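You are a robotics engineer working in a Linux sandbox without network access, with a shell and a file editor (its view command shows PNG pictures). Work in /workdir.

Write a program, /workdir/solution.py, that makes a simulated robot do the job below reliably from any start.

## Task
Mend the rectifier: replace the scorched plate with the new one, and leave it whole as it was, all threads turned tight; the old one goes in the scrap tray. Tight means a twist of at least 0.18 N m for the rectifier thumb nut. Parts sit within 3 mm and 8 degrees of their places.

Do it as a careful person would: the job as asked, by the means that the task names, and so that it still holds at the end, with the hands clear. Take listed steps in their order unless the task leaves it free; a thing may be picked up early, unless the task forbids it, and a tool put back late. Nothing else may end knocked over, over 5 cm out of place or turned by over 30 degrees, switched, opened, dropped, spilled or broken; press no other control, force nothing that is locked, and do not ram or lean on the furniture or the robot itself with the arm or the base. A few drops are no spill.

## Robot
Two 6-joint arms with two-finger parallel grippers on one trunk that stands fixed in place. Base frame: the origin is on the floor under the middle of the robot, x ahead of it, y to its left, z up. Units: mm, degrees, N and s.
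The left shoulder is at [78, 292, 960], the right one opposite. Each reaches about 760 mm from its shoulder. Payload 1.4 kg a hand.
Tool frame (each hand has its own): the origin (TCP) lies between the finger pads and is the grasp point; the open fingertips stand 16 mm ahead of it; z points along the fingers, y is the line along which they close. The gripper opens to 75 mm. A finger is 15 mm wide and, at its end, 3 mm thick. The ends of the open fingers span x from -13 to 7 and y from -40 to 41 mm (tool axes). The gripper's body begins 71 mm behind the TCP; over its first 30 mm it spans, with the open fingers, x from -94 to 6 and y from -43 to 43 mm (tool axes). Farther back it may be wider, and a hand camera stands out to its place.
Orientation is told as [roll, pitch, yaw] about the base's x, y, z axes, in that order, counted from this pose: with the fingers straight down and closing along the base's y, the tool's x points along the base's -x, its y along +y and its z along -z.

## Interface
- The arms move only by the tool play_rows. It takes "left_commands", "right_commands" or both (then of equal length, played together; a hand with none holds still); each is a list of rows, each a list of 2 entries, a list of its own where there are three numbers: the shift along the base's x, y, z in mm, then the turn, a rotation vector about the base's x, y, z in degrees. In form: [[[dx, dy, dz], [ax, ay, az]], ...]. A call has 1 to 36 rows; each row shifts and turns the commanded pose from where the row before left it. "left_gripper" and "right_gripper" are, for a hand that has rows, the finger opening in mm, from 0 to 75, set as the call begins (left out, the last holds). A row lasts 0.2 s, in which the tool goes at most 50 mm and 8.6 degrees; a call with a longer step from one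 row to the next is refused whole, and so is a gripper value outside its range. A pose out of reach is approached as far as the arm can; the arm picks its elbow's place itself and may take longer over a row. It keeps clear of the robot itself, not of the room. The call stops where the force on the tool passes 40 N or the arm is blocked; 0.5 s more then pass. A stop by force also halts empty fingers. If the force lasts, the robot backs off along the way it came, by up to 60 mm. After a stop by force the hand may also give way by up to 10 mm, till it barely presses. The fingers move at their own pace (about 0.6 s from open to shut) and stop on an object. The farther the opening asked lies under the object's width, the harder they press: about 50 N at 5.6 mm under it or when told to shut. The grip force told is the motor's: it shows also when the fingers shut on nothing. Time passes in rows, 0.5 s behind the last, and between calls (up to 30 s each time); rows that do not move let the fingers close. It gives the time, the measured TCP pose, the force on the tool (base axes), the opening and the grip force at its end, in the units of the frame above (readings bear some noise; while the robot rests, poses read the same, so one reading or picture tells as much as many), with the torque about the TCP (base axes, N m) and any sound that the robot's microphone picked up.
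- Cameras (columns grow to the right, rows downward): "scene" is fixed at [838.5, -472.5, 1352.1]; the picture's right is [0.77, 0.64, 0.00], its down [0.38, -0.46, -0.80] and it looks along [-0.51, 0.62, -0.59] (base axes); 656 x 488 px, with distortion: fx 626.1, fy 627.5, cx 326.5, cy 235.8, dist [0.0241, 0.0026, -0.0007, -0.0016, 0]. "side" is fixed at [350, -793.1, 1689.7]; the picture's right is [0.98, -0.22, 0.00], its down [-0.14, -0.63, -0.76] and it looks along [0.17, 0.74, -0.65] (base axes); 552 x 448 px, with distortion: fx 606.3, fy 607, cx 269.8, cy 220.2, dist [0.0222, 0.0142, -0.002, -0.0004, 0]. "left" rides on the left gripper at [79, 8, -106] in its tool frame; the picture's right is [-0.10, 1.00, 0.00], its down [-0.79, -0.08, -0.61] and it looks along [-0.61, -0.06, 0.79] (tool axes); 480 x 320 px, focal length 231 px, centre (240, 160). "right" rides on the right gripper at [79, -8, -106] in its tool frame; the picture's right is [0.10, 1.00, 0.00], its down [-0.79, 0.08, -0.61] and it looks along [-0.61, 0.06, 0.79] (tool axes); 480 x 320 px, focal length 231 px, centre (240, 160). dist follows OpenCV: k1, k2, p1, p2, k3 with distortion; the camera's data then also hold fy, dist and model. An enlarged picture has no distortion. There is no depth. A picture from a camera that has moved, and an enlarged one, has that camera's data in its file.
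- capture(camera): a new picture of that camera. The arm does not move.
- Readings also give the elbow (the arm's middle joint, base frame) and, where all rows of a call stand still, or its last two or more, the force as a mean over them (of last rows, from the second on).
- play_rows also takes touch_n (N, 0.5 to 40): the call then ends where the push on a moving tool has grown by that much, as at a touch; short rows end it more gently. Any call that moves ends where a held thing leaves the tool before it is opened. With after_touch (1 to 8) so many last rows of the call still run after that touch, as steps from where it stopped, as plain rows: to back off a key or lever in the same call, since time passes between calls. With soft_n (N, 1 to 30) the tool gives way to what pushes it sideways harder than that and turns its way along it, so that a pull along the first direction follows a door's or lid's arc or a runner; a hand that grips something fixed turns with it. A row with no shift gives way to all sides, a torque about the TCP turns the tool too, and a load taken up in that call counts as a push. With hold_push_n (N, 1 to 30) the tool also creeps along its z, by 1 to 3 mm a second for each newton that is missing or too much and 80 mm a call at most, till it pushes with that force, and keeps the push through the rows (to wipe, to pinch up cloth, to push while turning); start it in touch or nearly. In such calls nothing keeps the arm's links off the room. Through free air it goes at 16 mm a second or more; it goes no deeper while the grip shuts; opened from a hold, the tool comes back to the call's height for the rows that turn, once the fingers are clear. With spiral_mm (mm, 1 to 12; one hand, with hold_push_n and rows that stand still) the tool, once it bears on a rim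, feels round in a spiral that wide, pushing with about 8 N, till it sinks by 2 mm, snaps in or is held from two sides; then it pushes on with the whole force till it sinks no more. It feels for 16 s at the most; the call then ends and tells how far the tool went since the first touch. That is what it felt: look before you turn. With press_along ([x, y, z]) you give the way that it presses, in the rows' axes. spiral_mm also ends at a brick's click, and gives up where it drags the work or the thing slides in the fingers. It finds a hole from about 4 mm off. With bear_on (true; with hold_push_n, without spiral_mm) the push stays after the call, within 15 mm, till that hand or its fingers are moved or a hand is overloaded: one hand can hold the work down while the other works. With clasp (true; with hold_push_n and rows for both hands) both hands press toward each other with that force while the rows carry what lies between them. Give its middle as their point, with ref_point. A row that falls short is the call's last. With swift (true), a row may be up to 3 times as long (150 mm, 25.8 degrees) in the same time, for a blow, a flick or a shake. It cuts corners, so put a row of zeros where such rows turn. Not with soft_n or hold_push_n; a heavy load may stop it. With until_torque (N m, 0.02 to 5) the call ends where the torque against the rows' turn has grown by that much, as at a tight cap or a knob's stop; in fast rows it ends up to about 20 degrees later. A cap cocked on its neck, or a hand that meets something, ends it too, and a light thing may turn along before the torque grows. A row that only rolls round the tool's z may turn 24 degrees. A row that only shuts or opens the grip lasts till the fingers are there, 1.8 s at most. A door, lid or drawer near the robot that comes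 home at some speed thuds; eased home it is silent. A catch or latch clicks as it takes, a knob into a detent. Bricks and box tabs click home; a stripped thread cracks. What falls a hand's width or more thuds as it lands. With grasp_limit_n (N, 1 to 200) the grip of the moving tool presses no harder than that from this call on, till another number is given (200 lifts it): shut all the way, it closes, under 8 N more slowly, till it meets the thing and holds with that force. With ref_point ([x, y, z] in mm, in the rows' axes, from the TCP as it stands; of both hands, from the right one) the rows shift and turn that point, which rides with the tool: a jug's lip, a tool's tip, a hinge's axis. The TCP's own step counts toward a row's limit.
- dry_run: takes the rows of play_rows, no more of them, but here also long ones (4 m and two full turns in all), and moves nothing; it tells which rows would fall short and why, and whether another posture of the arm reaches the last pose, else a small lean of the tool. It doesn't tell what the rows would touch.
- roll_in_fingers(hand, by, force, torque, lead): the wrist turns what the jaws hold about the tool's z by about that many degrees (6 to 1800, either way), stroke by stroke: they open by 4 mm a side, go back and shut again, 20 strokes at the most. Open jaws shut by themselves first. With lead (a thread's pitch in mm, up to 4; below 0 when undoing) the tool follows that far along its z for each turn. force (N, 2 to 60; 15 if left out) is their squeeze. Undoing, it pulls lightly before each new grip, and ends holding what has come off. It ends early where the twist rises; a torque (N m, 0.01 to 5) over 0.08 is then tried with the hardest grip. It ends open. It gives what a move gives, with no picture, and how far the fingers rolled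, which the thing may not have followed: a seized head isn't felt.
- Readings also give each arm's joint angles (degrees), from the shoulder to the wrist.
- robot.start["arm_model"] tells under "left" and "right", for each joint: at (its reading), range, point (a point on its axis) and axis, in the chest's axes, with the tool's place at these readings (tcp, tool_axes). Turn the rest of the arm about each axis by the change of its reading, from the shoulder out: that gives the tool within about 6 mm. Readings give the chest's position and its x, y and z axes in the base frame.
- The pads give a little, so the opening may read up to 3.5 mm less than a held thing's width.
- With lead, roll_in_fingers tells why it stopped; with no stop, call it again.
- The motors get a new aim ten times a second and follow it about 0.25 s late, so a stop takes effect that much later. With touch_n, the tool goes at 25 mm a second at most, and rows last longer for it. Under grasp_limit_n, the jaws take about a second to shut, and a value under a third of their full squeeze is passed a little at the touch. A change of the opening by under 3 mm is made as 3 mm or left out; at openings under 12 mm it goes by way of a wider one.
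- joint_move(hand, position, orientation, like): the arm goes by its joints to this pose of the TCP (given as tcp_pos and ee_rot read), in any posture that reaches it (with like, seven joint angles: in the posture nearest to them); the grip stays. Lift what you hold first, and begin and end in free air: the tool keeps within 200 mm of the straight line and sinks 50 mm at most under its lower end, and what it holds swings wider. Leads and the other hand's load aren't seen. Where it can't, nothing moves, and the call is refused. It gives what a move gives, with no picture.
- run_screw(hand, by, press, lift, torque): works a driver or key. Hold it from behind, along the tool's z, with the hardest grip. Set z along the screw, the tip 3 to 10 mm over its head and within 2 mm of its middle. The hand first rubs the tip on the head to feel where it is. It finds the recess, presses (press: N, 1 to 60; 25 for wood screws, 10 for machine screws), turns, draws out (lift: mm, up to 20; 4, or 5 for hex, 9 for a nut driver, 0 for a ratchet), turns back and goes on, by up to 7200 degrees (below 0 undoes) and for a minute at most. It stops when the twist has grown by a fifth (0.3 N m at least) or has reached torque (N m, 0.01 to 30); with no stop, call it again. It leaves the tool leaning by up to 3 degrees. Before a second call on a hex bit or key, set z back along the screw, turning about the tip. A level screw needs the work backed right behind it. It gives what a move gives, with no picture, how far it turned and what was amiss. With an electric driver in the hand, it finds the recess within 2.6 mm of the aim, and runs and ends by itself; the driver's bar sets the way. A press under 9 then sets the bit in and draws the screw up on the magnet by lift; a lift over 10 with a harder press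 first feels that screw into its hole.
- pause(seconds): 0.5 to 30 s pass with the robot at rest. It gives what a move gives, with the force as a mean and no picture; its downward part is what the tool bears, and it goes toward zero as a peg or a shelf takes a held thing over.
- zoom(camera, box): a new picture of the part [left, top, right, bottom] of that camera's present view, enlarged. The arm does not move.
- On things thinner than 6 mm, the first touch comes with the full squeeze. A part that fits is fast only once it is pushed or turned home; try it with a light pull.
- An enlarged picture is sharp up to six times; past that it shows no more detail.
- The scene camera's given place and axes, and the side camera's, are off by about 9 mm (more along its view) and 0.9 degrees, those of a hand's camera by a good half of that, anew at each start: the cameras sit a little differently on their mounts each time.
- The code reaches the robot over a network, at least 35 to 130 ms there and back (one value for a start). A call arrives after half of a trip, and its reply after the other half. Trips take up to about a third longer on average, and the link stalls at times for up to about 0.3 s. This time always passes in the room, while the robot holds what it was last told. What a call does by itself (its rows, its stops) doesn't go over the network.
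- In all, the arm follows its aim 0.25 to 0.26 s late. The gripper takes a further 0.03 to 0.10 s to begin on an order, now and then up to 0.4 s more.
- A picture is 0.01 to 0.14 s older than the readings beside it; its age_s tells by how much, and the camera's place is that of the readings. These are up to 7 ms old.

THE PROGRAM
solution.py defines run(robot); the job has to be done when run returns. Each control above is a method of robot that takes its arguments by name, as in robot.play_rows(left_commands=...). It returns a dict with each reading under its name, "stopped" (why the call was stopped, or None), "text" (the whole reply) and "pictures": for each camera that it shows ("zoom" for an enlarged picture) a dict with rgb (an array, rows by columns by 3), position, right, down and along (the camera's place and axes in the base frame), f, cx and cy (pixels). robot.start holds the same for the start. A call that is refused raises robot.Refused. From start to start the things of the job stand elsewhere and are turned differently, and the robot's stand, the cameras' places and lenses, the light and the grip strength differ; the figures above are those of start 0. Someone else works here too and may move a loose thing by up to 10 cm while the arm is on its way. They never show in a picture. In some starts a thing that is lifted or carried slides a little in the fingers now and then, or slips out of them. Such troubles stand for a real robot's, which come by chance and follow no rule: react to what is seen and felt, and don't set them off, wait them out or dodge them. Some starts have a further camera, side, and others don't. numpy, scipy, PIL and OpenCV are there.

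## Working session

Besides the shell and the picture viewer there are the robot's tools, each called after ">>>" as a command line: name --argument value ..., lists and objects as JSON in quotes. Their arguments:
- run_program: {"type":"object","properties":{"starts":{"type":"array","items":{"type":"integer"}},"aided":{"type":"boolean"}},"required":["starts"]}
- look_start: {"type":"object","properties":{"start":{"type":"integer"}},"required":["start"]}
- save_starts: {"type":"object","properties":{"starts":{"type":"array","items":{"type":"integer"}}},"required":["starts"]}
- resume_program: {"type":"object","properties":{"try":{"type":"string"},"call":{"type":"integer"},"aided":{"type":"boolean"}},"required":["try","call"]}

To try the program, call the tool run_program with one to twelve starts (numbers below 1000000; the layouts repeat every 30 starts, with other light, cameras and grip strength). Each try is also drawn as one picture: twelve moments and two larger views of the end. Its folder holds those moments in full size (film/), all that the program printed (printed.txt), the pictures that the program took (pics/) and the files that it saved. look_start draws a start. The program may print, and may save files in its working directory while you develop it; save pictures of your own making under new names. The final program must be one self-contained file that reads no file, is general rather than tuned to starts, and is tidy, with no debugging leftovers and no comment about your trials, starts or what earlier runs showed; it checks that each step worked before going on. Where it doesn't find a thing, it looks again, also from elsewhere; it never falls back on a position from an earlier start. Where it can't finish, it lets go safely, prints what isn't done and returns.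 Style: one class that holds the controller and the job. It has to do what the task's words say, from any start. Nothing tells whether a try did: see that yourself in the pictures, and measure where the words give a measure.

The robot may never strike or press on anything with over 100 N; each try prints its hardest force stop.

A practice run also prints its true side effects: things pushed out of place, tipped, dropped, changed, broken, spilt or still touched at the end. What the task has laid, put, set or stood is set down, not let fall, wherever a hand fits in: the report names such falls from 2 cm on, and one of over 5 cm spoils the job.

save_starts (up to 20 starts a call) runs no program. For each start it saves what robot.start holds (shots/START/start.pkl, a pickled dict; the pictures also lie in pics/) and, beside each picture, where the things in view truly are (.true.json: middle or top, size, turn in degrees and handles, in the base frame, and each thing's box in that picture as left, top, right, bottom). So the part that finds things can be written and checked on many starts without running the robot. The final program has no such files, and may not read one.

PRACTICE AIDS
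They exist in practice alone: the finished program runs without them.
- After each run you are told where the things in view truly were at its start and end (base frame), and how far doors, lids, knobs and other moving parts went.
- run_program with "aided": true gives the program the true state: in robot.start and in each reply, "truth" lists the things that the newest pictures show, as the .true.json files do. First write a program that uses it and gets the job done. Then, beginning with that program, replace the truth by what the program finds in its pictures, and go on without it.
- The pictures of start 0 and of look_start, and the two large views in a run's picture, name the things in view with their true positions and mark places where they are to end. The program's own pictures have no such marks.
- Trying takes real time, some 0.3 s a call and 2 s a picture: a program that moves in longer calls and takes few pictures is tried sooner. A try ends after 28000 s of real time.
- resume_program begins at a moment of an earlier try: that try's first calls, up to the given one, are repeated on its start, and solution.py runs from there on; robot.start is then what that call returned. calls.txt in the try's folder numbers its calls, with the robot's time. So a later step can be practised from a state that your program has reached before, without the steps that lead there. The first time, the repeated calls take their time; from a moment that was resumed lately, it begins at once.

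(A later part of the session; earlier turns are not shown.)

```bash
cd /workdir && ls -la . src dev && wc -l src/*.py && cat src/a_*.py src/b_*.py
```

```text
.:
total 120
drwxr-xr-x  9 agent agent  4096 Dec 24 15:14 .
drwxr-xr-x 22 root  root   4096 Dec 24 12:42 ..
drwxr-xr-x  2 agent agent  4096 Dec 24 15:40 dev
-rw-r--r--  1 agent agent   419 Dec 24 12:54 mont.py
drwxr-xr-x  2 agent agent  4096 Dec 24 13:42 pics
drwxr-xr-x 36 agent agent  4096 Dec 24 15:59 runs
drwxr-xr-x 32 agent agent  4096 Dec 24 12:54 shots
-rw-r--r--  1 agent agent 35878 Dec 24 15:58 solution.py
drwxr-xr-x  2 agent agent  4096 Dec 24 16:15 src
drwxr-xr-x  3 agent agent  4096 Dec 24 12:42 start0
-rw-r--r--  1 agent agent   596 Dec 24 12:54 summ.py
-rw-r--r--  1 agent agent 35610 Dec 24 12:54 summ.txt
drwxr-xr-x  2 agent agent  4096 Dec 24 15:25 tmp

dev:
total 10580
drwxr-xr-x 2 agent agent     4096 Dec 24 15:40 .
drwxr-xr-x 9 agent agent     4096 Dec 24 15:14 ..
-rw-r--r-- 1 agent agent     1281 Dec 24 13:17 an1.py
-rw-r--r-- 1 agent agent      598 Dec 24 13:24 an2.py
-rw-r--r-- 1 agent agent     1376 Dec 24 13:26 an3.py
-rw-r--r-- 1 agent agent     1487 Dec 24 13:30 an4.py
-rw-r--r-- 1 agent agent     2254 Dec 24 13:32 an5.py
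-rw-r--r-- 1 agent agent     1516 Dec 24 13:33 an6.py
-rw-r--r-- 1 agent agent     2187 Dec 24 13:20 base.py
-rw-r--r-- 1 agent agent 10677021 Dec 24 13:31 calib.pkl
-rw-r--r-- 1 agent agent    16634 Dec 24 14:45 core.py
-rw-r--r-- 1 agent agent     1754 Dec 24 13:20 exp2.py
-rw-r--r-- 1 agent agent     3256 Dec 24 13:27 exp3.py
-rw-r--r-- 1 agent agent     1562 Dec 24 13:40 exp4.py
-rw-r--r-- 1 agent agent     1757 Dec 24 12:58 kin.py
-rw-r--r-- 1 agent agent      486 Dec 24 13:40 lay.py
-rw-r--r-- 1 agent agent      898 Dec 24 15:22 lib.py
-rw-r--r-- 1 agent agent      742 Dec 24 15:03 lm.py
-rw-r--r-- 1 agent agent      618 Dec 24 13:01 mont.py
-rw-r--r-- 1 agent agent      547 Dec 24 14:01 off.py
-rw-r--r-- 1 agent agent     2049 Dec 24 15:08 see.py
-rw-r--r-- 1 agent agent     2655 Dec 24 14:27 spy.py
-rw-r--r-- 1 agent agent     1174 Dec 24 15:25 spy2.py
-rw-r--r-- 1 agent agent      568 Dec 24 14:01 t1.py
-rw-r--r-- 1 agent agent     1552 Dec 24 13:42 tips.py
-rw-r--r-- 1 agent agent     1188 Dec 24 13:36 top.py
-rw-r--r-- 1 agent agent     5021 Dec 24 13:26 vis.py
-rw-r--r-- 1 agent agent     3518 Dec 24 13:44 x1.py
-rw-r--r-- 1 agent agent     1381 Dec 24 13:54 x2.py
-rw-r--r-- 1 agent agent     1496 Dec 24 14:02 x3.py
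-rw-r--r-- 1 agent agent     1530 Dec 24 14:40 x4.py
-rw-r--r-- 1 agent agent     3169 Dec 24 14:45 x5.py
-rw-r--r-- 1 agent agent     1964 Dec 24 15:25 x6.py
-rw-r--r-- 1 agent agent     1289 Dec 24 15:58 x7.py

src:
total 64
drwxr-xr-x 2 agent agent  4096 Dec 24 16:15 .
drwxr-xr-x 9 agent agent  4096 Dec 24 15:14 ..
-rw-r--r-- 1 agent agent  4048 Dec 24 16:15 a_geometry.py
-rw-r--r-- 1 agent agent  9618 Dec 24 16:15 b_vision.py
-rw-r--r-- 1 agent agent  9467 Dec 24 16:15 c_arm.py
-rw-r--r-- 1 agent agent 10934 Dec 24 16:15 d_see.py
-rw-r--r-- 1 agent agent 15689 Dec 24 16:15 e_job.py
  140 src/a_geometry.py
  177 src/b_vision.py
  199 src/c_arm.py
  204 src/d_see.py
  351 src/e_job.py
 1071 total
"""Replace the scorched plate of a rectifier stack, with the left arm and its hand camera."""
from itertools import product
from types import SimpleNamespace

import cv2
import numpy as np
from scipy.spatial.transform import Rotation

JOINTS = [0, 1, 3, 4, 5, 6]
FRICTION = np.array([0.35, 1.2, 0.8, 0.7, 0.8, 0.7])
RUN_UP = np.array([0.4, -0.7, 1.2, -0.7, 0.9, 0.8])
LEAN = 20.0
DOWN = np.diag([-1.0, 1.0, -1.0])
MOUNT, OFFSET, SAG, TOOL, STUD = slice(0, 6), slice(6, 12), slice(12, 18), slice(18, 21), slice(21, 24)
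BLUE, RED = (-1, 0, 1), (1, -1, 0)
BENCH = 740.0
STUD_TIP = 137.0
HOVER = 155.0
PRESS = 12.0
TWIST = 0.33


def rot(v):
    return cv2.Rodrigues(np.array(v, float))[0]


def rotvec(R):
    return Rotation.from_matrix(R).as_rotvec()


def frame(R=None, p=(0, 0, 0)):
    T = np.eye(4)
    T[:3, 3] = p
    if R is not None:
        T[:3, :3] = R
    return T


def inv(T):
    return frame(T[:3, :3].T, -T[:3, :3].T @ T[:3, 3])


def apply(T, points):
    return np.asarray(points, float) @ T[:3, :3].T + T[:3, 3]


def nudge(x):
    return frame(rot(x[3:]), x[:3])


def twist(T):
    return np.r_[T[:3, 3], rotvec(T[:3, :3])]


def shift(x=0.0, y=0.0, z=0.0):
    return frame(p=(x, y, z))


def level(p, yaw):
    return frame(rot([0, 0, np.radians(yaw)]), p)


def pitch(angle):
    return frame(rot([0, np.radians(angle), 0]))


def heading(T):
    return np.degrees(np.arctan2(T[1, 0] - T[0, 1], T[0, 0] + T[1, 1]))


def wrap(angle, period=360.0):
    return (angle + period / 2) % period - period / 2


def between(A, B, t):
    R = rot(t * rotvec(B[:3, :3] @ A[:3, :3].T)) @ A[:3, :3]
    return frame(R, A[:3, 3] + t * (B[:3, 3] - A[:3, 3]))


def eased(n):
    """n fractions that rise to 1, gently at both ends."""
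    speed = np.minimum(np.minimum(np.arange(1, n + 1), np.arange(n, 0, -1)), 3.0)
    return np.cumsum(speed) / speed.sum()


def read_tool(reply):
    R = Rotation.from_euler('xyz', reply['left_ee_rot'], degrees=True).as_matrix()
    return frame(R @ DOWN, reply['left_tcp_pos'])


def told_pose(picture):
    axes = np.array([picture['right'], picture['down'], picture['along']]).T
    return frame(Rotation.from_matrix(axes).as_matrix(), picture['position'])


def leg(A, B, pace=30.0):
    """Poses from A to B, at most pace mm and 6 degrees apart."""
    d = twist(inv(A) @ B)
    n = 2 + int(max(np.linalg.norm(d[:3]) / pace, np.degrees(np.linalg.norm(d[3:])) / 6))
    return [between(A, B, t) for t in eased(n)]


# The frame between the fingertips, level when the hand leans forward by LEAN, and points on the hand in it.
TIP = frame((rot([0, -np.radians(LEAN), 0]) @ DOWN).T, (5.7, 0, 15))
HAND = apply(inv(TIP), [
    *product((-94, -69, -44, -19, 6), (-55, -28, 0, 28, 55), (-71,)),
    *[(x, y, z) for y in (-17, 8, 33) for x, z in ((30, -100), (62, -118), (79, -106), (96, -93), (110, -111))],
    *[(x, y, z) for y in (-40, -20, 0, 20, 40) for x, z in ((6, 16), (-7, 16), (-29, -13), (-50, -42), (6, -28))]])


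def make_view(picture, pose):
    return SimpleNamespace(rgb=picture['rgb'].astype(np.float32), f=picture['f'], pose=pose,
                           centre=np.array([picture['cx'], picture['cy']]) - 0.5)


def project(view, points):
    return view.centre + view.f * points[..., :2] / np.maximum(points[..., 2:], 1.0)


def in_picture(view, uv, margin=2):
    size = np.array(view.rgb.shape[1::-1])
    return np.all((uv > margin) & (uv < size - 1 - margin), axis=-1)


def sample(image, uv):
    return cv2.remap(image, uv.astype(np.float32), None, cv2.INTER_LINEAR, borderMode=cv2.BORDER_REPLICATE)


def hidden(points, eye, solids):
    out = np.zeros(len(points), bool)
    ray = eye - points
    for (x, y), half, low, high in solids:
        for z in np.linspace(low, high, 2 + int((high - low) / 1.5)):
            t = (z - points[:, 2]) / ray[:, 2]
            d = points[:, :2] + t[:, None] * ray[:, :2] - (x, y)
            inside = np.hypot(*d.T) < half if np.isscalar(half) else np.all(abs(d) < half, axis=1)
            out |= inside & (t > 2e-3)
    return out


def circle(radius, z, eye=None):
    """Edge points as rows of place, outward normal and weight; with an eye, only those facing it."""
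    angles = np.linspace(0, 2 * np.pi, int(5 * radius) + 12, endpoint=False)
    n = np.c_[np.cos(angles), np.sin(angles), 0 * angles]
    rows = np.c_[radius * n + [0, 0, z], n, np.ones(len(n))]
    return rows if eye is None else rows[n @ eye > radius + 0.15 * np.hypot(*eye[:2])]


def line(middle, normal, half, weight=1.0):
    along = np.cross([0, 0, 1], normal)
    return np.array([np.r_[middle + u * along, normal, weight] for u in np.linspace(-half, half, 45)[::1 + 3 * (half < 9)]])


def outline(thing, eye):
    """The edges that a thing shows to an eye, both in the thing's own frame."""
    sides = np.array([[1., 0, 0], [0, 1, 0], [-1, 0, 0], [0, -1, 0]])
    if thing.shape == 'tray':
        return np.vstack([line(n * 54 + [0, 0, 1], n, 44) if eye @ n > 55 else line(n * 54.5 + [0, 0, 19], n, 44)
                          for n in sides])
    if thing.shape == 'plate':
        edges = [line(n * 25 + [0, 0, 3], n, 22, 0.1) if eye @ n > 25 else line(n * 25 + [0, 0, 5], n, 22) for n in sides]
        edges += [line(n * 20 + [0, 0, 5], -n, 17) for n in sides] if thing.tint else [circle(10.6, 8), circle(5.2, 8)]
        return np.vstack(edges)
    edges = [circle(thing.radius - 0.4, thing.height), circle(thing.hole, thing.height),
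             circle(thing.radius, max(0.4, thing.height - 9.7), eye)]
    if thing.shape == 'lug':
        for n in sides[::2]:
            edges += [line(n * 4.7 + [0, -31, 7.7], n, 5), line(n * 3.4 + [0, -17.5, 5.4], n, 5)]
    return np.vstack(edges)


def visible(thing, X, solids):
    eye = inv(X)[:3, 3]
    edges = outline(thing, eye)
    return edges[~hidden(edges[:, :3], eye, solids)]


def contrast(rgb, tint):
    image = rgb @ np.float32(tint) if tint else 100 * np.log(rgb + 12)
    return np.atleast_3d(cv2.GaussianBlur(image, (0, 0), 0.8))


def top_view(view, X, z, half, step):
    """The level plane at height z of the frame X, as if seen from straight above."""
    grid = step * np.arange(-int(half / step), int(half / step) + 1)
    x, y = np.meshgrid(grid, grid)
    uv = project(view, apply(inv(view.pose) @ X, np.stack([x, y, 0 * x + z], -1)))
    return sample(view.rgb, uv), in_picture(view, uv), np.stack([x, y], -1)


def search(view, thing, X, half, turns=(0,), solids=(), avoid=()):
    """The best match of the thing's edges within half mm of the pose X: its score and its pose."""
    eye = apply(inv(X), view.pose[:3, 3])
    step = max(thing.span / 45, np.linalg.norm(eye) / view.f)
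    rim = int(1.5 * thing.span / step) + 3
    rgb, seen, grid = top_view(view, X, thing.height, half + (rim + 1.5) * step, step)
    image = contrast(rgb, thing.tint)
    slope = np.gradient(image, axis=1) + 1j * np.gradient(image, axis=0)
    power = 1 if thing.tint else 2
    field = (slope ** power).sum(2) / ((abs(slope) ** power).sum(2) + 3.0 ** power) * seen
    field = np.float32(np.dstack([field.real, field.imag]))
    grid = grid[rim:-rim, rim:-rim]
    free = np.ones(grid.shape[:2], bool)
    for point, radius in avoid:
        free &= np.linalg.norm(grid - apply(inv(X), point)[:2], axis=-1) > radius
    best = (-1.0, X)
    for turn in turns:
        spin = level((0, 0, 0), turn)
        edges = visible(thing, inv(view.pose) @ X @ spin, solids)
        points, normals = apply(spin, edges[:, :3]), apply(spin, edges[:, 3:6]) @ [1, 1j, 0]
        flat = eye + (points - eye) * ((thing.height - eye[2]) / (points[:, 2:] - eye[2]))
        column, row = np.clip(np.round(flat[:, :2] / step).astype(int) + rim, 0, 2 * rim).T
        pattern = np.zeros((2 * rim + 1,) * 2, complex)
        np.add.at(pattern, (row, column), (-normals) ** power / len(edges))
        scores = free * cv2.matchTemplate(field, np.float32(np.dstack([pattern.real, pattern.imag])), cv2.TM_CCORR)
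        if scores.max() > best[0]:
            best = (scores.max(), X @ shift(*grid.reshape(-1, 2)[scores.argmax()]) @ spin)
    return best


def fit(view, thing, X, spread, solids=()):
    """Refine the pose X on the edges nearby: the share of edges met, the pose and its information matrix."""
    image = contrast(view.rgb, thing.tint)
    bias, noise = (0.3, 0.8) if thing.tint else (0.0, 1.5)
    X = X0 = inv(view.pose) @ X
    H = belief = np.diag(1 / np.array(spread, float) ** 2)
    for reach in (8, 6, 4, 3, 2.5, 2.5):
        edges = visible(thing, X, solids)
        points, normals, weight = edges[:, :3], edges[:, 3:6], edges[:, 6]
        uv = project(view, apply(X, points))
        tangent = project(view, apply(X, points + 0.1 * np.cross([0, 0, 1], normals))) - uv
        n = np.c_[-tangent[:, 1], tangent[:, 0]] / (np.linalg.norm(tangent, axis=1)[:, None] + 1e-9)
        steps = np.arange(-reach - 1.5, reach + 1.6, 0.5)
        profile = np.atleast_3d(sample(image, uv[:, None] + steps[:, None] * n[:, None]))
        slope = profile[:, :-4] - profile[:, 4:]
        slope = slope[..., 0] if thing.tint else np.linalg.norm(slope, axis=2)
        k, i = slope[:, 1:-1].argmax(1) + 1, np.arange(len(points))
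        a, b, c = slope[i, k - 1], slope[i, k], slope[i, k + 1]
        good = (b > 11) & (b >= a) & (b >= c) & in_picture(view, uv, 4)
        found = uv + (steps[k + 2] + 0.25 * (a - c) / np.minimum(a - 2 * b + c, -1e-6) + bias)[:, None] * n
        for _ in range(4):
            C = apply(X, points)
            r = np.sum((found - project(view, C)) * n, axis=1)
            g = np.c_[n, -np.sum(n * C[:, :2], axis=1) / C[:, 2]] * (view.f / C[:, 2:]) @ X[:3, :3]
            J = np.hstack([g, np.cross(points, g)])
            w = weight * good / (1 + (4 * r / reach / noise) ** 2) ** 2 / noise ** 2
            H = J.T @ (w[:, None] * J) + belief
            X = X @ nudge(np.linalg.solve(H, J.T @ (w * r) - belief @ twist(inv(X0) @ X)))
    met = good & (abs(r) < max(1.2, 0.35 * view.f / X[2, 3]))
    return weight[met].sum() / weight.sum(), view.pose @ X, H


def locate(view, thing, X, half, spread, lifts=(0,), turns=None, solids=(), avoid=()):
    """Search round X, also along the line of sight, and refine the best match: its quality, pose and information."""
    if turns is None:
        turns = np.arange(0, thing.period or 1, 7.5)
    ray = view.pose[:3, 3] - X[:3, 3]
    matches = [search(view, thing, shift(*ray * lift / ray[2]) @ X, half, turns, solids, avoid) for lift in lifts]
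    position, height, tilt = spread
    spread = (position, position, height, tilt, tilt, 0.1 if thing.period else 1e-3)
    share, X, H = fit(view, thing, max(matches, key=lambda match: match[0])[1], spread, solids)
    return (share + search(view, thing, X, 0, solids=solids)[0]) / 2, X, H


def bare_bench(view, X):
    """Points on a grid round X: their places, whether they show smooth bench top, and whether they show at all."""
    rgb, seen, grid = top_view(view, X, 0, 280, 2.0)
    slope = np.hypot(*np.gradient(contrast(rgb, None), axis=(0, 1))).max(2)
    smooth = cv2.erode(np.uint8((slope < 4) & seen), np.ones((5, 5)))
    labels = cv2.connectedComponents(smooth)[1]
    bench = np.bincount(labels[(smooth > 0) & (np.linalg.norm(grid, axis=-1) < 170)], minlength=1).argmax()
    return grid, (labels == bench) & (smooth > 0), seen


def finger_apex(view, guess, px):
    grey = cv2.GaussianBlur(view.rgb.mean(2), (0, 0), 0.7)
    u, v = np.meshgrid(np.arange(-14, 14, 0.07), np.arange(-14, 10, 0.07))
    uv = guess + px * np.stack([u, v], -1)
    patch = sample(grey, uv)
    dark = patch < (np.percentile(patch, 1) + np.median(patch[:len(patch) // 3])) / 2
    _, labels, stats, _ = cv2.connectedComponentsWithStats(dark.astype(np.uint8))
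    if len(stats) < 2:
        return guess
    finger = uv[labels == 1 + stats[1:, cv2.CC_STAT_AREA].argmax()]
    top = finger[:, 1].min()
    return np.array([finger[finger[:, 1] < top + 1.5 * px, 0].mean(), top])


def make_thing(name, shape, radius, foot=0.0, height=8.0, hole=5.2, grip=2.0, tint=None):
    """A thing's sizes; foot is the height of its seat above the bench, grip that of the fingertips on it."""
    lug = shape == 'lug'
    return SimpleNamespace(name=name, shape=shape, radius=radius, foot=foot, height=height, hole=hole, tint=tint,
                           width=49 if lug else 2 * radius, span=30 if lug else radius, place=None, moved=False,
                           opening=min(2 * radius + 22 + 27 * lug, 75), grip=shift(-4, -13.5 * lug, grip),
                           period={'ring': 0, 'lug': 360}.get(shape, 90))


def make_stack():
    plates = [make_thing('plate', 'plate', 25, foot, grip=1.5, tint=BLUE) for foot in (40, 56, 72, 88)]
    spacers = [make_thing('spacer', 'ring', 8, foot, hole=5.8, grip=2.8) for foot in (48, 64, 80)]
    return sorted(plates + spacers, key=lambda part: part.foot) + [
        make_thing('red lug', 'lug', 11, 96), make_thing('insulator', 'ring', 12, 104),
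        make_thing('pressure ring', 'ring', 14, 112), make_thing('thumb nut', 'ring', 12.7, 120, 14, 3.65, 5.0)]


def covering(parts, foot):
    """The stud and the parts on it that hide something of a part whose foot is that high."""
    solids = [((0, 0), 4.3, 8, STUD_TIP - foot)]
    for part in parts:
        low = part.foot - foot
        if low > 0:
            solids.append(((0, 0), min(part.radius, 11 if part.shape == 'plate' else 14) + 0.5, low, low + part.height))
        if low > 0 and part.shape == 'lug':
            solids += [((0, -20), (4, 12), low + 2, low + 6), ((0, -32), (6, 7), low, low + 8)]
    return solids + [((0, 0), 11.5, 4, 7.5)] * (foot % 16 == 8 and foot < 96)
```

```bash
cd /workdir && cat src/c_*.py src/d_*.py
```

```text
class Mender:
    def __init__(self, robot):
        self.robot = robot
        start = robot.start
        model = start['arm_model']['left']
        chest = np.array(start['chest position'])
        self.home = np.array(model['at'])[JOINTS]
        self.limits = np.array(model['range'])[JOINTS] + [2.0, -2.0]
        self.limits[2, 0] = 25.0
        self.pivots = np.array(model['point'])[JOINTS] + chest
        self.axes = np.array(model['axis'])[JOINTS]
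        self.axes /= np.linalg.norm(self.axes, axis=1)[:, None]
        self.home_tool = frame(Rotation.from_matrix(np.array(model['tool_axes']).T).as_matrix(), model['tcp'] + chest)
        self.mount = inv(read_tool(start)) @ told_pose(start['pictures']['left'])
        self.focal = start['pictures']['left']['f']

        # Estimated together: camera mount, joint offsets, joint sag, tool shift and the foot of the stud.
        self.x = np.zeros(24)
        self.x[SAG] = [0, 0.5, 0.3, 2.3, 2.3, 0]
        self.x[STUD] = [480, 120, BENCH]
        self.cov = np.diag(np.r_[5, 5, 12, [0.012] * 3, [1.5] * 6, 0.01, [1] * 4, 0.5, [1.5] * 3, [50] * 3] ** 2)
        self.fix = np.eye(4)
        self.yaw = self.drift = 0.0
        self.take(start)
        self.command = self.aim = self.home

        self.stack = make_stack()
        self.lug, self.nut = self.stack[-4], self.stack[-1]
        self.new = make_thing('new plate', 'plate', 25, grip=1.5, tint=BLUE)
        self.tray = make_thing('scrap tray', 'tray', 55, height=19, tint=RED)
        self.loose = self.stack + [self.new, self.tray]
        self.load = self.held = None

    # ---- kinematics

    def forward(self, q):
        T, axes, pivots = np.eye(4), [], []
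        for axis, pivot, angle in zip(self.axes, self.pivots, np.radians(q - self.home)):
            axes.append(T[:3, :3] @ axis)
            pivots.append(apply(T, pivot))
            R = rot(axis * angle)
            T = T @ frame(R, pivot - R @ pivot)
        T = T @ self.home_tool
        return T, np.radians(np.hstack([np.cross(axes, T[:3, 3] - pivots), axes]).T)

    def tool(self, q, x):
        T, J = self.forward(q)
        levers = np.degrees(J[2] + np.cross(J[3:].T, T[:3, :3] @ [-44, 0, -110])[:, 2]) / 400
        return self.forward(q + x[OFFSET] - x[SAG] * levers)[0] @ shift(*x[TOOL])

    def camera(self, q, x):
        return self.tool(q, x) @ self.mount @ nudge(x[MOUNT])

    def tip(self):
        return self.fix @ self.tool(self.q, self.x) @ TIP

    def eye(self):
        return self.fix @ self.camera(self.q, self.x)

    def stud(self, z=0.0, yaw=None):
        return level(self.x[STUD] + [0, 0, z], self.yaw if yaw is None else yaw)

    def above_bench(self, X):
        return X[2, 3] - self.x[STUD][2]

    def bearing(self, X):
        x, y, _ = X[:3, 3] - self.pivots[0]
        return np.degrees(np.arctan2(y, x))

    def distance(self, X):
        return np.hypot(*(X[:2, 3] - self.pivots[0, :2]))

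    def solve(self, F, q=None):
        """Joint readings that put the fingertips at F, and by how much they miss it."""
        goal = inv(self.fix) @ F @ inv(TIP)
        q = self.aim if q is None else q
        weight = np.array([1, 1, 1, 200, 200, 200.])
        for _ in range(30):
            T = self.tool(q, self.x)
            error = weight * np.r_[goal[:3, 3] - T[:3, 3], rotvec(goal[:3, :3] @ T[:3, :3].T)]
            J = weight[:, None] * self.forward(q)[1]
            step = np.linalg.solve(J.T @ J + 1e-3 * np.eye(6), J.T @ error)
            q, before = np.clip(q + step / max(1, abs(step).max() / 15), *self.limits.T), q
            if abs(q - before).max() < 0.02:
                break
        return q, np.linalg.norm(error)

    def reachable(self, F, elbow=0.0):
        q, error = self.solve(F)
        return error < 1 and q[2] > elbow

    def lack(self, F, plates=None):
        """How much higher than at F the hand and its load have to be to pass over the rectifier."""
        points = HAND
        if self.load:
            span = np.linspace(-self.load.span, self.load.span, 3)
            points = np.vstack([HAND, apply(self.held, list(product(span, span, [0])))])
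        if plates is None:
            plates = max(part.foot for part in self.stack if part.period) + 8
        x, y, z = apply(inv(self.stud()) @ F, points).T
        within = [np.hypot(x, y) < 27, np.hypot(x, y) < 47, (abs(x) < 60) & (abs(y) < 50)]
        return (np.select(within, [STUD_TIP + 11, plates + 8, 34], -np.inf) - z).max()

    # ---- motion

    def take(self, reply):
        """Keep a reply; the pose reading refines the joint readings, which come rounded."""
        self.reply = reply
        self.gap = reply['left_finger_gap']
        q = np.array(reply['left_joint angles'])[JOINTS]
        (T, J), read = self.forward(q), read_tool(reply)
        weight = 1 / np.array([.15, .15, .15, .001, .001, .001])
        error = weight * np.r_[read[:3, 3] - T[:3, 3], rotvec(read[:3, :3] @ T[:3, :3].T)]
        J = weight[:, None] * J
        self.q = q + np.linalg.solve(J.T @ J + np.eye(6) / 0.04 ** 2, J.T @ error)

    def play(self, commands, **options):
        """Send joint commands as rows. A stop that was not asked for is raised."""
        rows, ends = [], []
        for q in commands:
            before = ends[-1] if ends else self.command
            A, B = self.forward(before)[0], self.forward(q)[0]
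            turn = np.degrees(np.linalg.norm(rotvec(B[:3, :3] @ A[:3, :3].T)))
            n = 1 + int(max(np.linalg.norm(B[:3, 3] - A[:3, 3]) / 45, turn / (25 if options.get('swift') else 8.4)))
            for k in range(1, n + 1):
                ends.append(before + (q - before) * k / n)
                B = self.forward(ends[-1])[0]
                rows.append([list(B[:3, 3] - A[:3, 3]), list(np.degrees(rotvec(B[:3, :3] @ A[:3, :3].T)))])
                A = B
        for k in range(0, len(rows), 36):
            self.take(self.robot.play_rows(left_commands=rows[k:k + 36], **options))
            self.command = ends[k:k + 36][-1]
            stopped = self.reply['stopped']
            if stopped or abs(self.q - self.command).max() > 8:
                self.command = self.aim = self.q
                if stopped and 'until_torque' in options:
                    return
                raise RuntimeError(stopped or 'the arm fell short')

    def follow(self, frames, wait=0, **options):
        """Pass through the poses, each joint leading by its friction; wait rows let the fingers move first."""
        path = [self.aim]
        for F in frames:
            q, error = self.solve(F, path[-1])
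            if error > 8:
                raise RuntimeError('a pose is out of reach')
            path.append(q)
        path[0] = self.q
        leads = FRICTION * np.clip(np.diff(path, axis=0) / 0.06, -1, 1)
        commands = [self.command] * wait + list(path[1:] + leads)
        self.aim = path[-1]
        self.play(commands + [commands[-1], self.aim], **options)

    def glide(self, F, pace=30.0, **options):
        self.follow(leg(self.tip(), F, pace), **options)

    def travel(self, F, **options):
        """Straight up, across above whatever is in the way, and straight down to F."""
        A = self.tip()
        cruise = self.x[STUD][2] + 55
        ends = [shift(z=max(0, cruise - X[2, 3])) @ X for X in (A, F)]
        track = [between(*ends, t) for t in np.linspace(0, 1, 41)]
        z = np.array([X[2, 3] + max(0, self.lack(X)) for X in track])
        z = np.maximum(z, np.minimum(np.maximum.accumulate(z), np.maximum.accumulate(z[::-1])[::-1]))
        track = [shift(z=height - X[2, 3]) @ X for X, height in zip(track, z)]
        steps = [twist(inv(X) @ Y) for X, Y in zip(track, track[1:])]
        rows = np.cumsum([1e-6] + [max(np.linalg.norm(d[:3]) / 25, np.linalg.norm(d[3:]) / 0.1) for d in steps])
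        places = np.interp(eased(2 + int(rows[-1])) * rows[-1], rows, np.arange(41))
        frames = [between(track[min(int(u), 39)], track[min(int(u), 39) + 1], u - min(int(u), 39)) for u in places]
        rise = leg(A, track[0], 20) if track[0][2, 3] > A[2, 3] + 3 else []
        sink = leg(track[-1], F, 15) if track[-1][2, 3] > F[2, 3] else []
        self.follow(rise + frames + sink, **options)

    def settle(self, F, tolerance=1.3, tries=3):
        """Run every joint up to its aim from the same side, and learn how far the command is off."""
        lead = FRICTION * np.sign(RUN_UP)
        for _ in range(tries):
            self.aim = aim = self.solve(F)[0]
            ramp = [aim - lead + RUN_UP * t for t in (0.65, 0.3, 0, 0)]
            self.play([aim + RUN_UP + lead] * 3 + ramp + [aim])
            self.command = self.command + 0.75 * (self.q - aim)
            if self.miss(F) < tolerance:
                break

    def miss(self, F):
        return np.linalg.norm(self.tip()[:3, 3] - F[:3, 3])

    def fingers(self, gap, **options):
        self.play([self.command], left_gripper=gap, **options)

    def clear_right_arm(self):
        start = self.robot.start
        pivot = np.add(start['arm_model']['right']['point'][0], start['chest position'])
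        arm = np.array(start['right_tcp_pos']) - pivot
        turns = eased(18) * (-50 - np.degrees(np.arctan2(arm[1], arm[0])))
        places = [rot([0, 0, np.radians(a)]) @ arm for a in np.r_[0, turns]]
        rows = [[list(d), [0, 0, a]] for d, a in zip(np.diff(places, axis=0), np.diff(turns, prepend=0))]
        self.take(self.robot.play_rows(right_commands=rows))

    # ---- seeing

    def picture(self, X, half):
        """An enlarged picture that shows about half mm all round the origin of X."""
        p = apply(inv(self.eye()), X[:3, 3])
        h = int(np.clip(half * self.focal / max(p[2], 1), 26, 160)) // 2 * 2
        size = np.array([1.5 * h, h])
        middle = np.clip([240, 160] + self.focal * p[:2] / max(p[2], 1), size, [480, 320] - size).round()
        reply = self.robot.zoom(camera='left', box=[int(u) for u in np.r_[middle - size, middle + size]])
        return make_view(reply['pictures']['zoom'], self.eye())

    def learn(self, residual, noise):
        """Kalman update from a function of the state that should be zero."""
        x = self.x
        for _ in range(2):
            r = residual(x)
            J = np.array([(residual(x + 1e-4 * e) - r) / 1e-4 for e in np.eye(len(x))]).T
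            gain = self.cov @ J.T @ np.linalg.inv(J @ self.cov @ J.T + noise)
            x = self.x - gain @ (r + J @ (self.x - x))
        self.x = x
        self.cov = self.cov - gain @ J @ self.cov

    def calibrate_fingers(self):
        """Find both fingertips in the picture, at two openings, and learn where the camera sits."""
        middles = []
        for gap in (60, 30):
            self.fingers(gap)
            view = self.picture(self.tip(), gap / 3 + 16)
            half = self.gap / 2 + 1.63
            tips = apply(inv(view.pose) @ self.tip(), [[0, -half, 0], [0, half, 0]])
            rays = [np.r_[(finger_apex(view, project(view, p), view.f / p[2]) - view.centre) / view.f, 1] for p in tips]
            depths = np.linalg.lstsq(np.c_[-rays[0], rays[1]], tips[1] - tips[0], rcond=None)[0]
            middles.append((depths[0] * rays[0] + depths[1] * rays[1]) / 2)
        if np.linalg.norm(middles[0] - middles[1]) > 2.5:
            return False
        seen = 0.75 * middles[0] + 0.25 * middles[1]
        self.learn(lambda x: apply(self.mount @ nudge(x[MOUNT]), seen) - TIP[:3, 3], 0.05 ** 2 * np.eye(3))
        return True

    def top_plate(self):
        return [part for part in self.stack if part.shape == 'plate'][-1]

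    def locate_top_plate(self, view, guess, half):
        """The uppermost plate's pose and information matrix; it is scorched if its frame does not show blue."""
        plate, lifts = self.top_plate(), np.linspace(-0.4, 0.4, 5) * half
        known = plate.tint
        for plate.tint in (BLUE, None) if known and not plate.moved and half < 10 else (known,):
            quality, X, H = locate(view, plate, guess, half, (20, 20, 0.1), lifts, solids=covering(self.stack, plate.foot))
            if quality > 0.58:
                return X, H
        plate.tint = known
        raise RuntimeError('the stack is not where it was')

    def sight_stack(self, half=4.0):
        """Measure the stud by the uppermost plate on it, and return the picture."""
        plate = self.top_plate()
        self.fix = np.eye(4)
        view = self.picture(self.stud(plate.foot + 14), 36 + half)
        X, H = self.locate_top_plate(view, self.stud(plate.foot), half)
        seen, yaw = inv(view.pose) @ X, heading(X)

        def residual(x):
            return twist(inv(seen) @ inv(self.camera(self.q, x)) @ level(x[STUD] + [0, 0, plate.foot], yaw))

        local = np.diag([0.9, 0.9, 0.9, 0.005, 0.005, 1.0]) ** 2
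        noise = np.linalg.inv(H) + local
        self.cov[STUD, STUD] += np.diag([self.drift, self.drift, 0]) ** 2
        self.learn(residual, noise)
        error = local @ np.linalg.solve(noise, residual(self.x))
        self.fix = shift(*rot([0, 0, np.radians(yaw)]) @ error[:3])
        view.pose = self.eye()
        if not plate.moved:
            self.yaw += wrap(heading(view.pose @ seen) - self.yaw, 90)
        return view

    def stack_guesses(self):
        plate = self.top_plate()
        middle = self.stud(plate.foot, 0)
        for camera in ('scene', 'side'):
            if camera in self.robot.start['pictures']:
                picture = self.robot.capture(camera=camera)['pictures'][camera]
                view, avoid = make_view(picture, told_pose(picture)), []
                for _ in range(2):
                    X = search(view, plate, middle, 260, np.arange(0, 90, 7.5), covering(self.stack, plate.foot), avoid)[1]
                    avoid.append((X[:3, 3], 50))
                    yield X
        for x, y in product((0, -110), (0, -110, 110)):
            yield shift(x, y) @ middle

    def find_stack(self):
        """Try likely places with the hand camera till the top plate shows; the red lug tells the stack's front."""
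        plate = self.top_plate()
        for guess in self.stack_guesses():
            guess = level(guess[:3, 3], self.bearing(guess))
            vantages = (guess @ shift(-back, 0, 200 - plate.foot) for back in (70, 100, 130))
            vantage = next((F for F in vantages if self.reachable(F)), None)
            if vantage is None:
                continue
            self.travel(vantage)
            try:
                X = self.locate_top_plate(self.picture(guess, 90), guess, 80)[0]
                if abs(X[2, 3] - guess[2, 3]) > 45:
                    continue
                self.x[STUD] = X[:3, 3] - [0, 0, plate.foot]
                self.cov[STUD, STUD] += 50 ** 2 * np.eye(3)
                self.yaw += wrap(heading(X) - self.yaw, 90)
                view = self.sight_stack(12)
            except RuntimeError:
                continue
            if self.on_stud(self.lug):
                self.yaw += max((0, 90, 180, -90), key=lambda turn: self.lug_match(view, self.yaw + turn))
            return
        raise RuntimeError('the rectifier was not found')

    def lug_match(self, view, yaw):
        X = self.stud(self.lug.foot, yaw)
        block = project(view, apply(inv(view.pose) @ X, [[[0, y, 6] for y in (-27, -31, -35)]]))
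        red = np.mean(sample(view.rgb, block) @ RED > 35)
        return search(view, self.lug, X, 1, solids=covering(self.stack, self.lug.foot))[0] + 0.3 * red

    def on_stud(self, part):
        return any(other is part for other in self.stack)

    def see_on_stud(self, view, part):
        """The pose of a part anywhere between its seat and the stud's tip, or None."""
        matches = []
        for z in np.arange(part.foot, STUD_TIP, 3.0):
            guess, solids = self.stud(z), covering(self.stack, part.foot)
            quality, X, _ = locate(view, part, guess, 1, (0.7, 3, 0.08 if part is self.lug else 0.02), solids=solids)
            if quality > 0.5 and np.hypot(*(X - guess)[:2, 3]) < 2.5 and self.above_bench(X) > part.foot - 3:
                matches.append((quality, z, X))
        if matches:
            X = max(matches)[2]
            return self.stud(self.above_bench(X), self.yaw + wrap(heading(X) - self.yaw, part.period or 1e-9))

    def see_load(self):
        """Measure how the load sits between the fingers."""
        guess = self.tip() @ self.held
        view = self.picture(guess @ shift(y=self.load.grip[1, 3], z=5), self.load.span + 14)
        quality, X, _ = locate(view, self.load, guess, 7, (8, 2.5, 0.04), (-3, 0, 3), (0,))
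        if quality < 0.5:
            raise RuntimeError(f'the {self.load.name} has shifted in the fingers')
        self.held = inv(self.tip()) @ X

    def others(self, thing):
        """The places and sizes of all known things but this one."""
        known = [(other.place[:3, 3], other.radius) for other in self.loose
                 if other.place is not None and other is not thing and other is not self.tray]
        return known + [(self.x[STUD], 25)]

    def see_on_bench(self, thing, half, lifts=(0,), avoid=()):
        """Look for a thing within half mm of its place; if it is there, its place is renewed."""
        guess = thing.place
        view = self.picture(guess @ shift(z=5), min(half + thing.span + 6, 120))
        quality, X, _ = locate(view, thing, guess, half, (20, 4, 0.02), lifts, avoid=self.others(thing) + list(avoid))
        if quality < (0.45 if thing is self.tray else 0.56):
            return False
        thing.place = level(X[:3, 3], heading(X))
        return True

    def find(self, thing, avoid=()):
        """Search the bench from several sides, beginning where the thing was last seen."""
        last = self.stud() if thing.place is None else thing.place
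        lifts = (-8, 0, 8, 16, 24) if thing.shape == 'plate' else (-4, 4)
        ahead = self.stud(HOVER + 5, self.bearing(self.stud()))
        vantages = [ahead @ shift(x, y) @ pitch(tilt) for x, y, tilt in
                    ((-140, 0, 0), (0, 0, 0), (-130, -130, 0), (0, -130, 0), (-200, 0, 20), (-60, 70, 0))]
        for vantage in sorted(vantages, key=lambda F: np.hypot(*(F @ shift(110) - last)[:2, 3])):
            if not self.reachable(vantage):
                continue
            self.travel(vantage)
            below = level(np.r_[self.eye()[:2, 3], self.x[STUD][2]], heading(vantage))
            spots = [below @ shift(x, y) for x, y in product((140, 300), (0, -160, 160))]
            for spot in sorted(spots, key=lambda X: np.hypot(*(X - last)[:2, 3])):
                thing.place = spot
                if self.see_on_bench(thing, 100, lifts, avoid):
                    return
        thing.place = None
        raise RuntimeError(f'the {thing.name} was not found')

    def free_spot(self, depth, width, avoid=()):
        """Go above a bare patch of bench with these half sizes, in front of the rectifier, and return its pose."""
        taken = [(apply(inv(self.stud()) @ thing.place, [0, thing.grip[1, 3], 0])[:2], (thing.radius, thing.width / 2))
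                 for thing in self.loose if thing.place is not None and thing is not self.load]
        taken += [(apply(inv(self.stud()), point)[:2], (0, 0)) for point in avoid]
        spots = sorted(product(range(-220, 221, 8), range(-200, -39, 8)), key=lambda spot: np.hypot(*spot))
        spots = [spot for spot in spots if self.distance(self.stud() @ shift(*spot)) > 260
                 and all(any(abs(middle - spot) > np.add(size, (depth + 4, width + 4))) for middle, size in taken)
                 and self.lack(self.stud() @ shift(*spot), 104) < 0]
        while spots:
            X = self.stud() @ shift(*spots[0])
            vantage = X @ shift(-depth - 10, 0, HOVER - 25)
            if self.reachable(X, 40) and self.reachable(vantage):
                self.travel(vantage)
                grid, bare, seen = bare_bench(self.picture(X, 150), self.stud())
                for spot in spots[:]:
                    patch = np.all(abs(grid - spot) < (depth, width), axis=-1)
                    if bare[patch].all() and self.reachable(self.stud() @ shift(*spot), 40):
                        return self.stud() @ shift(*spot)
                    if seen[patch].all() and spot != spots[0]:
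                        spots.remove(spot)
            spots.pop(0)
        raise RuntimeError('there is no room on the bench')
```

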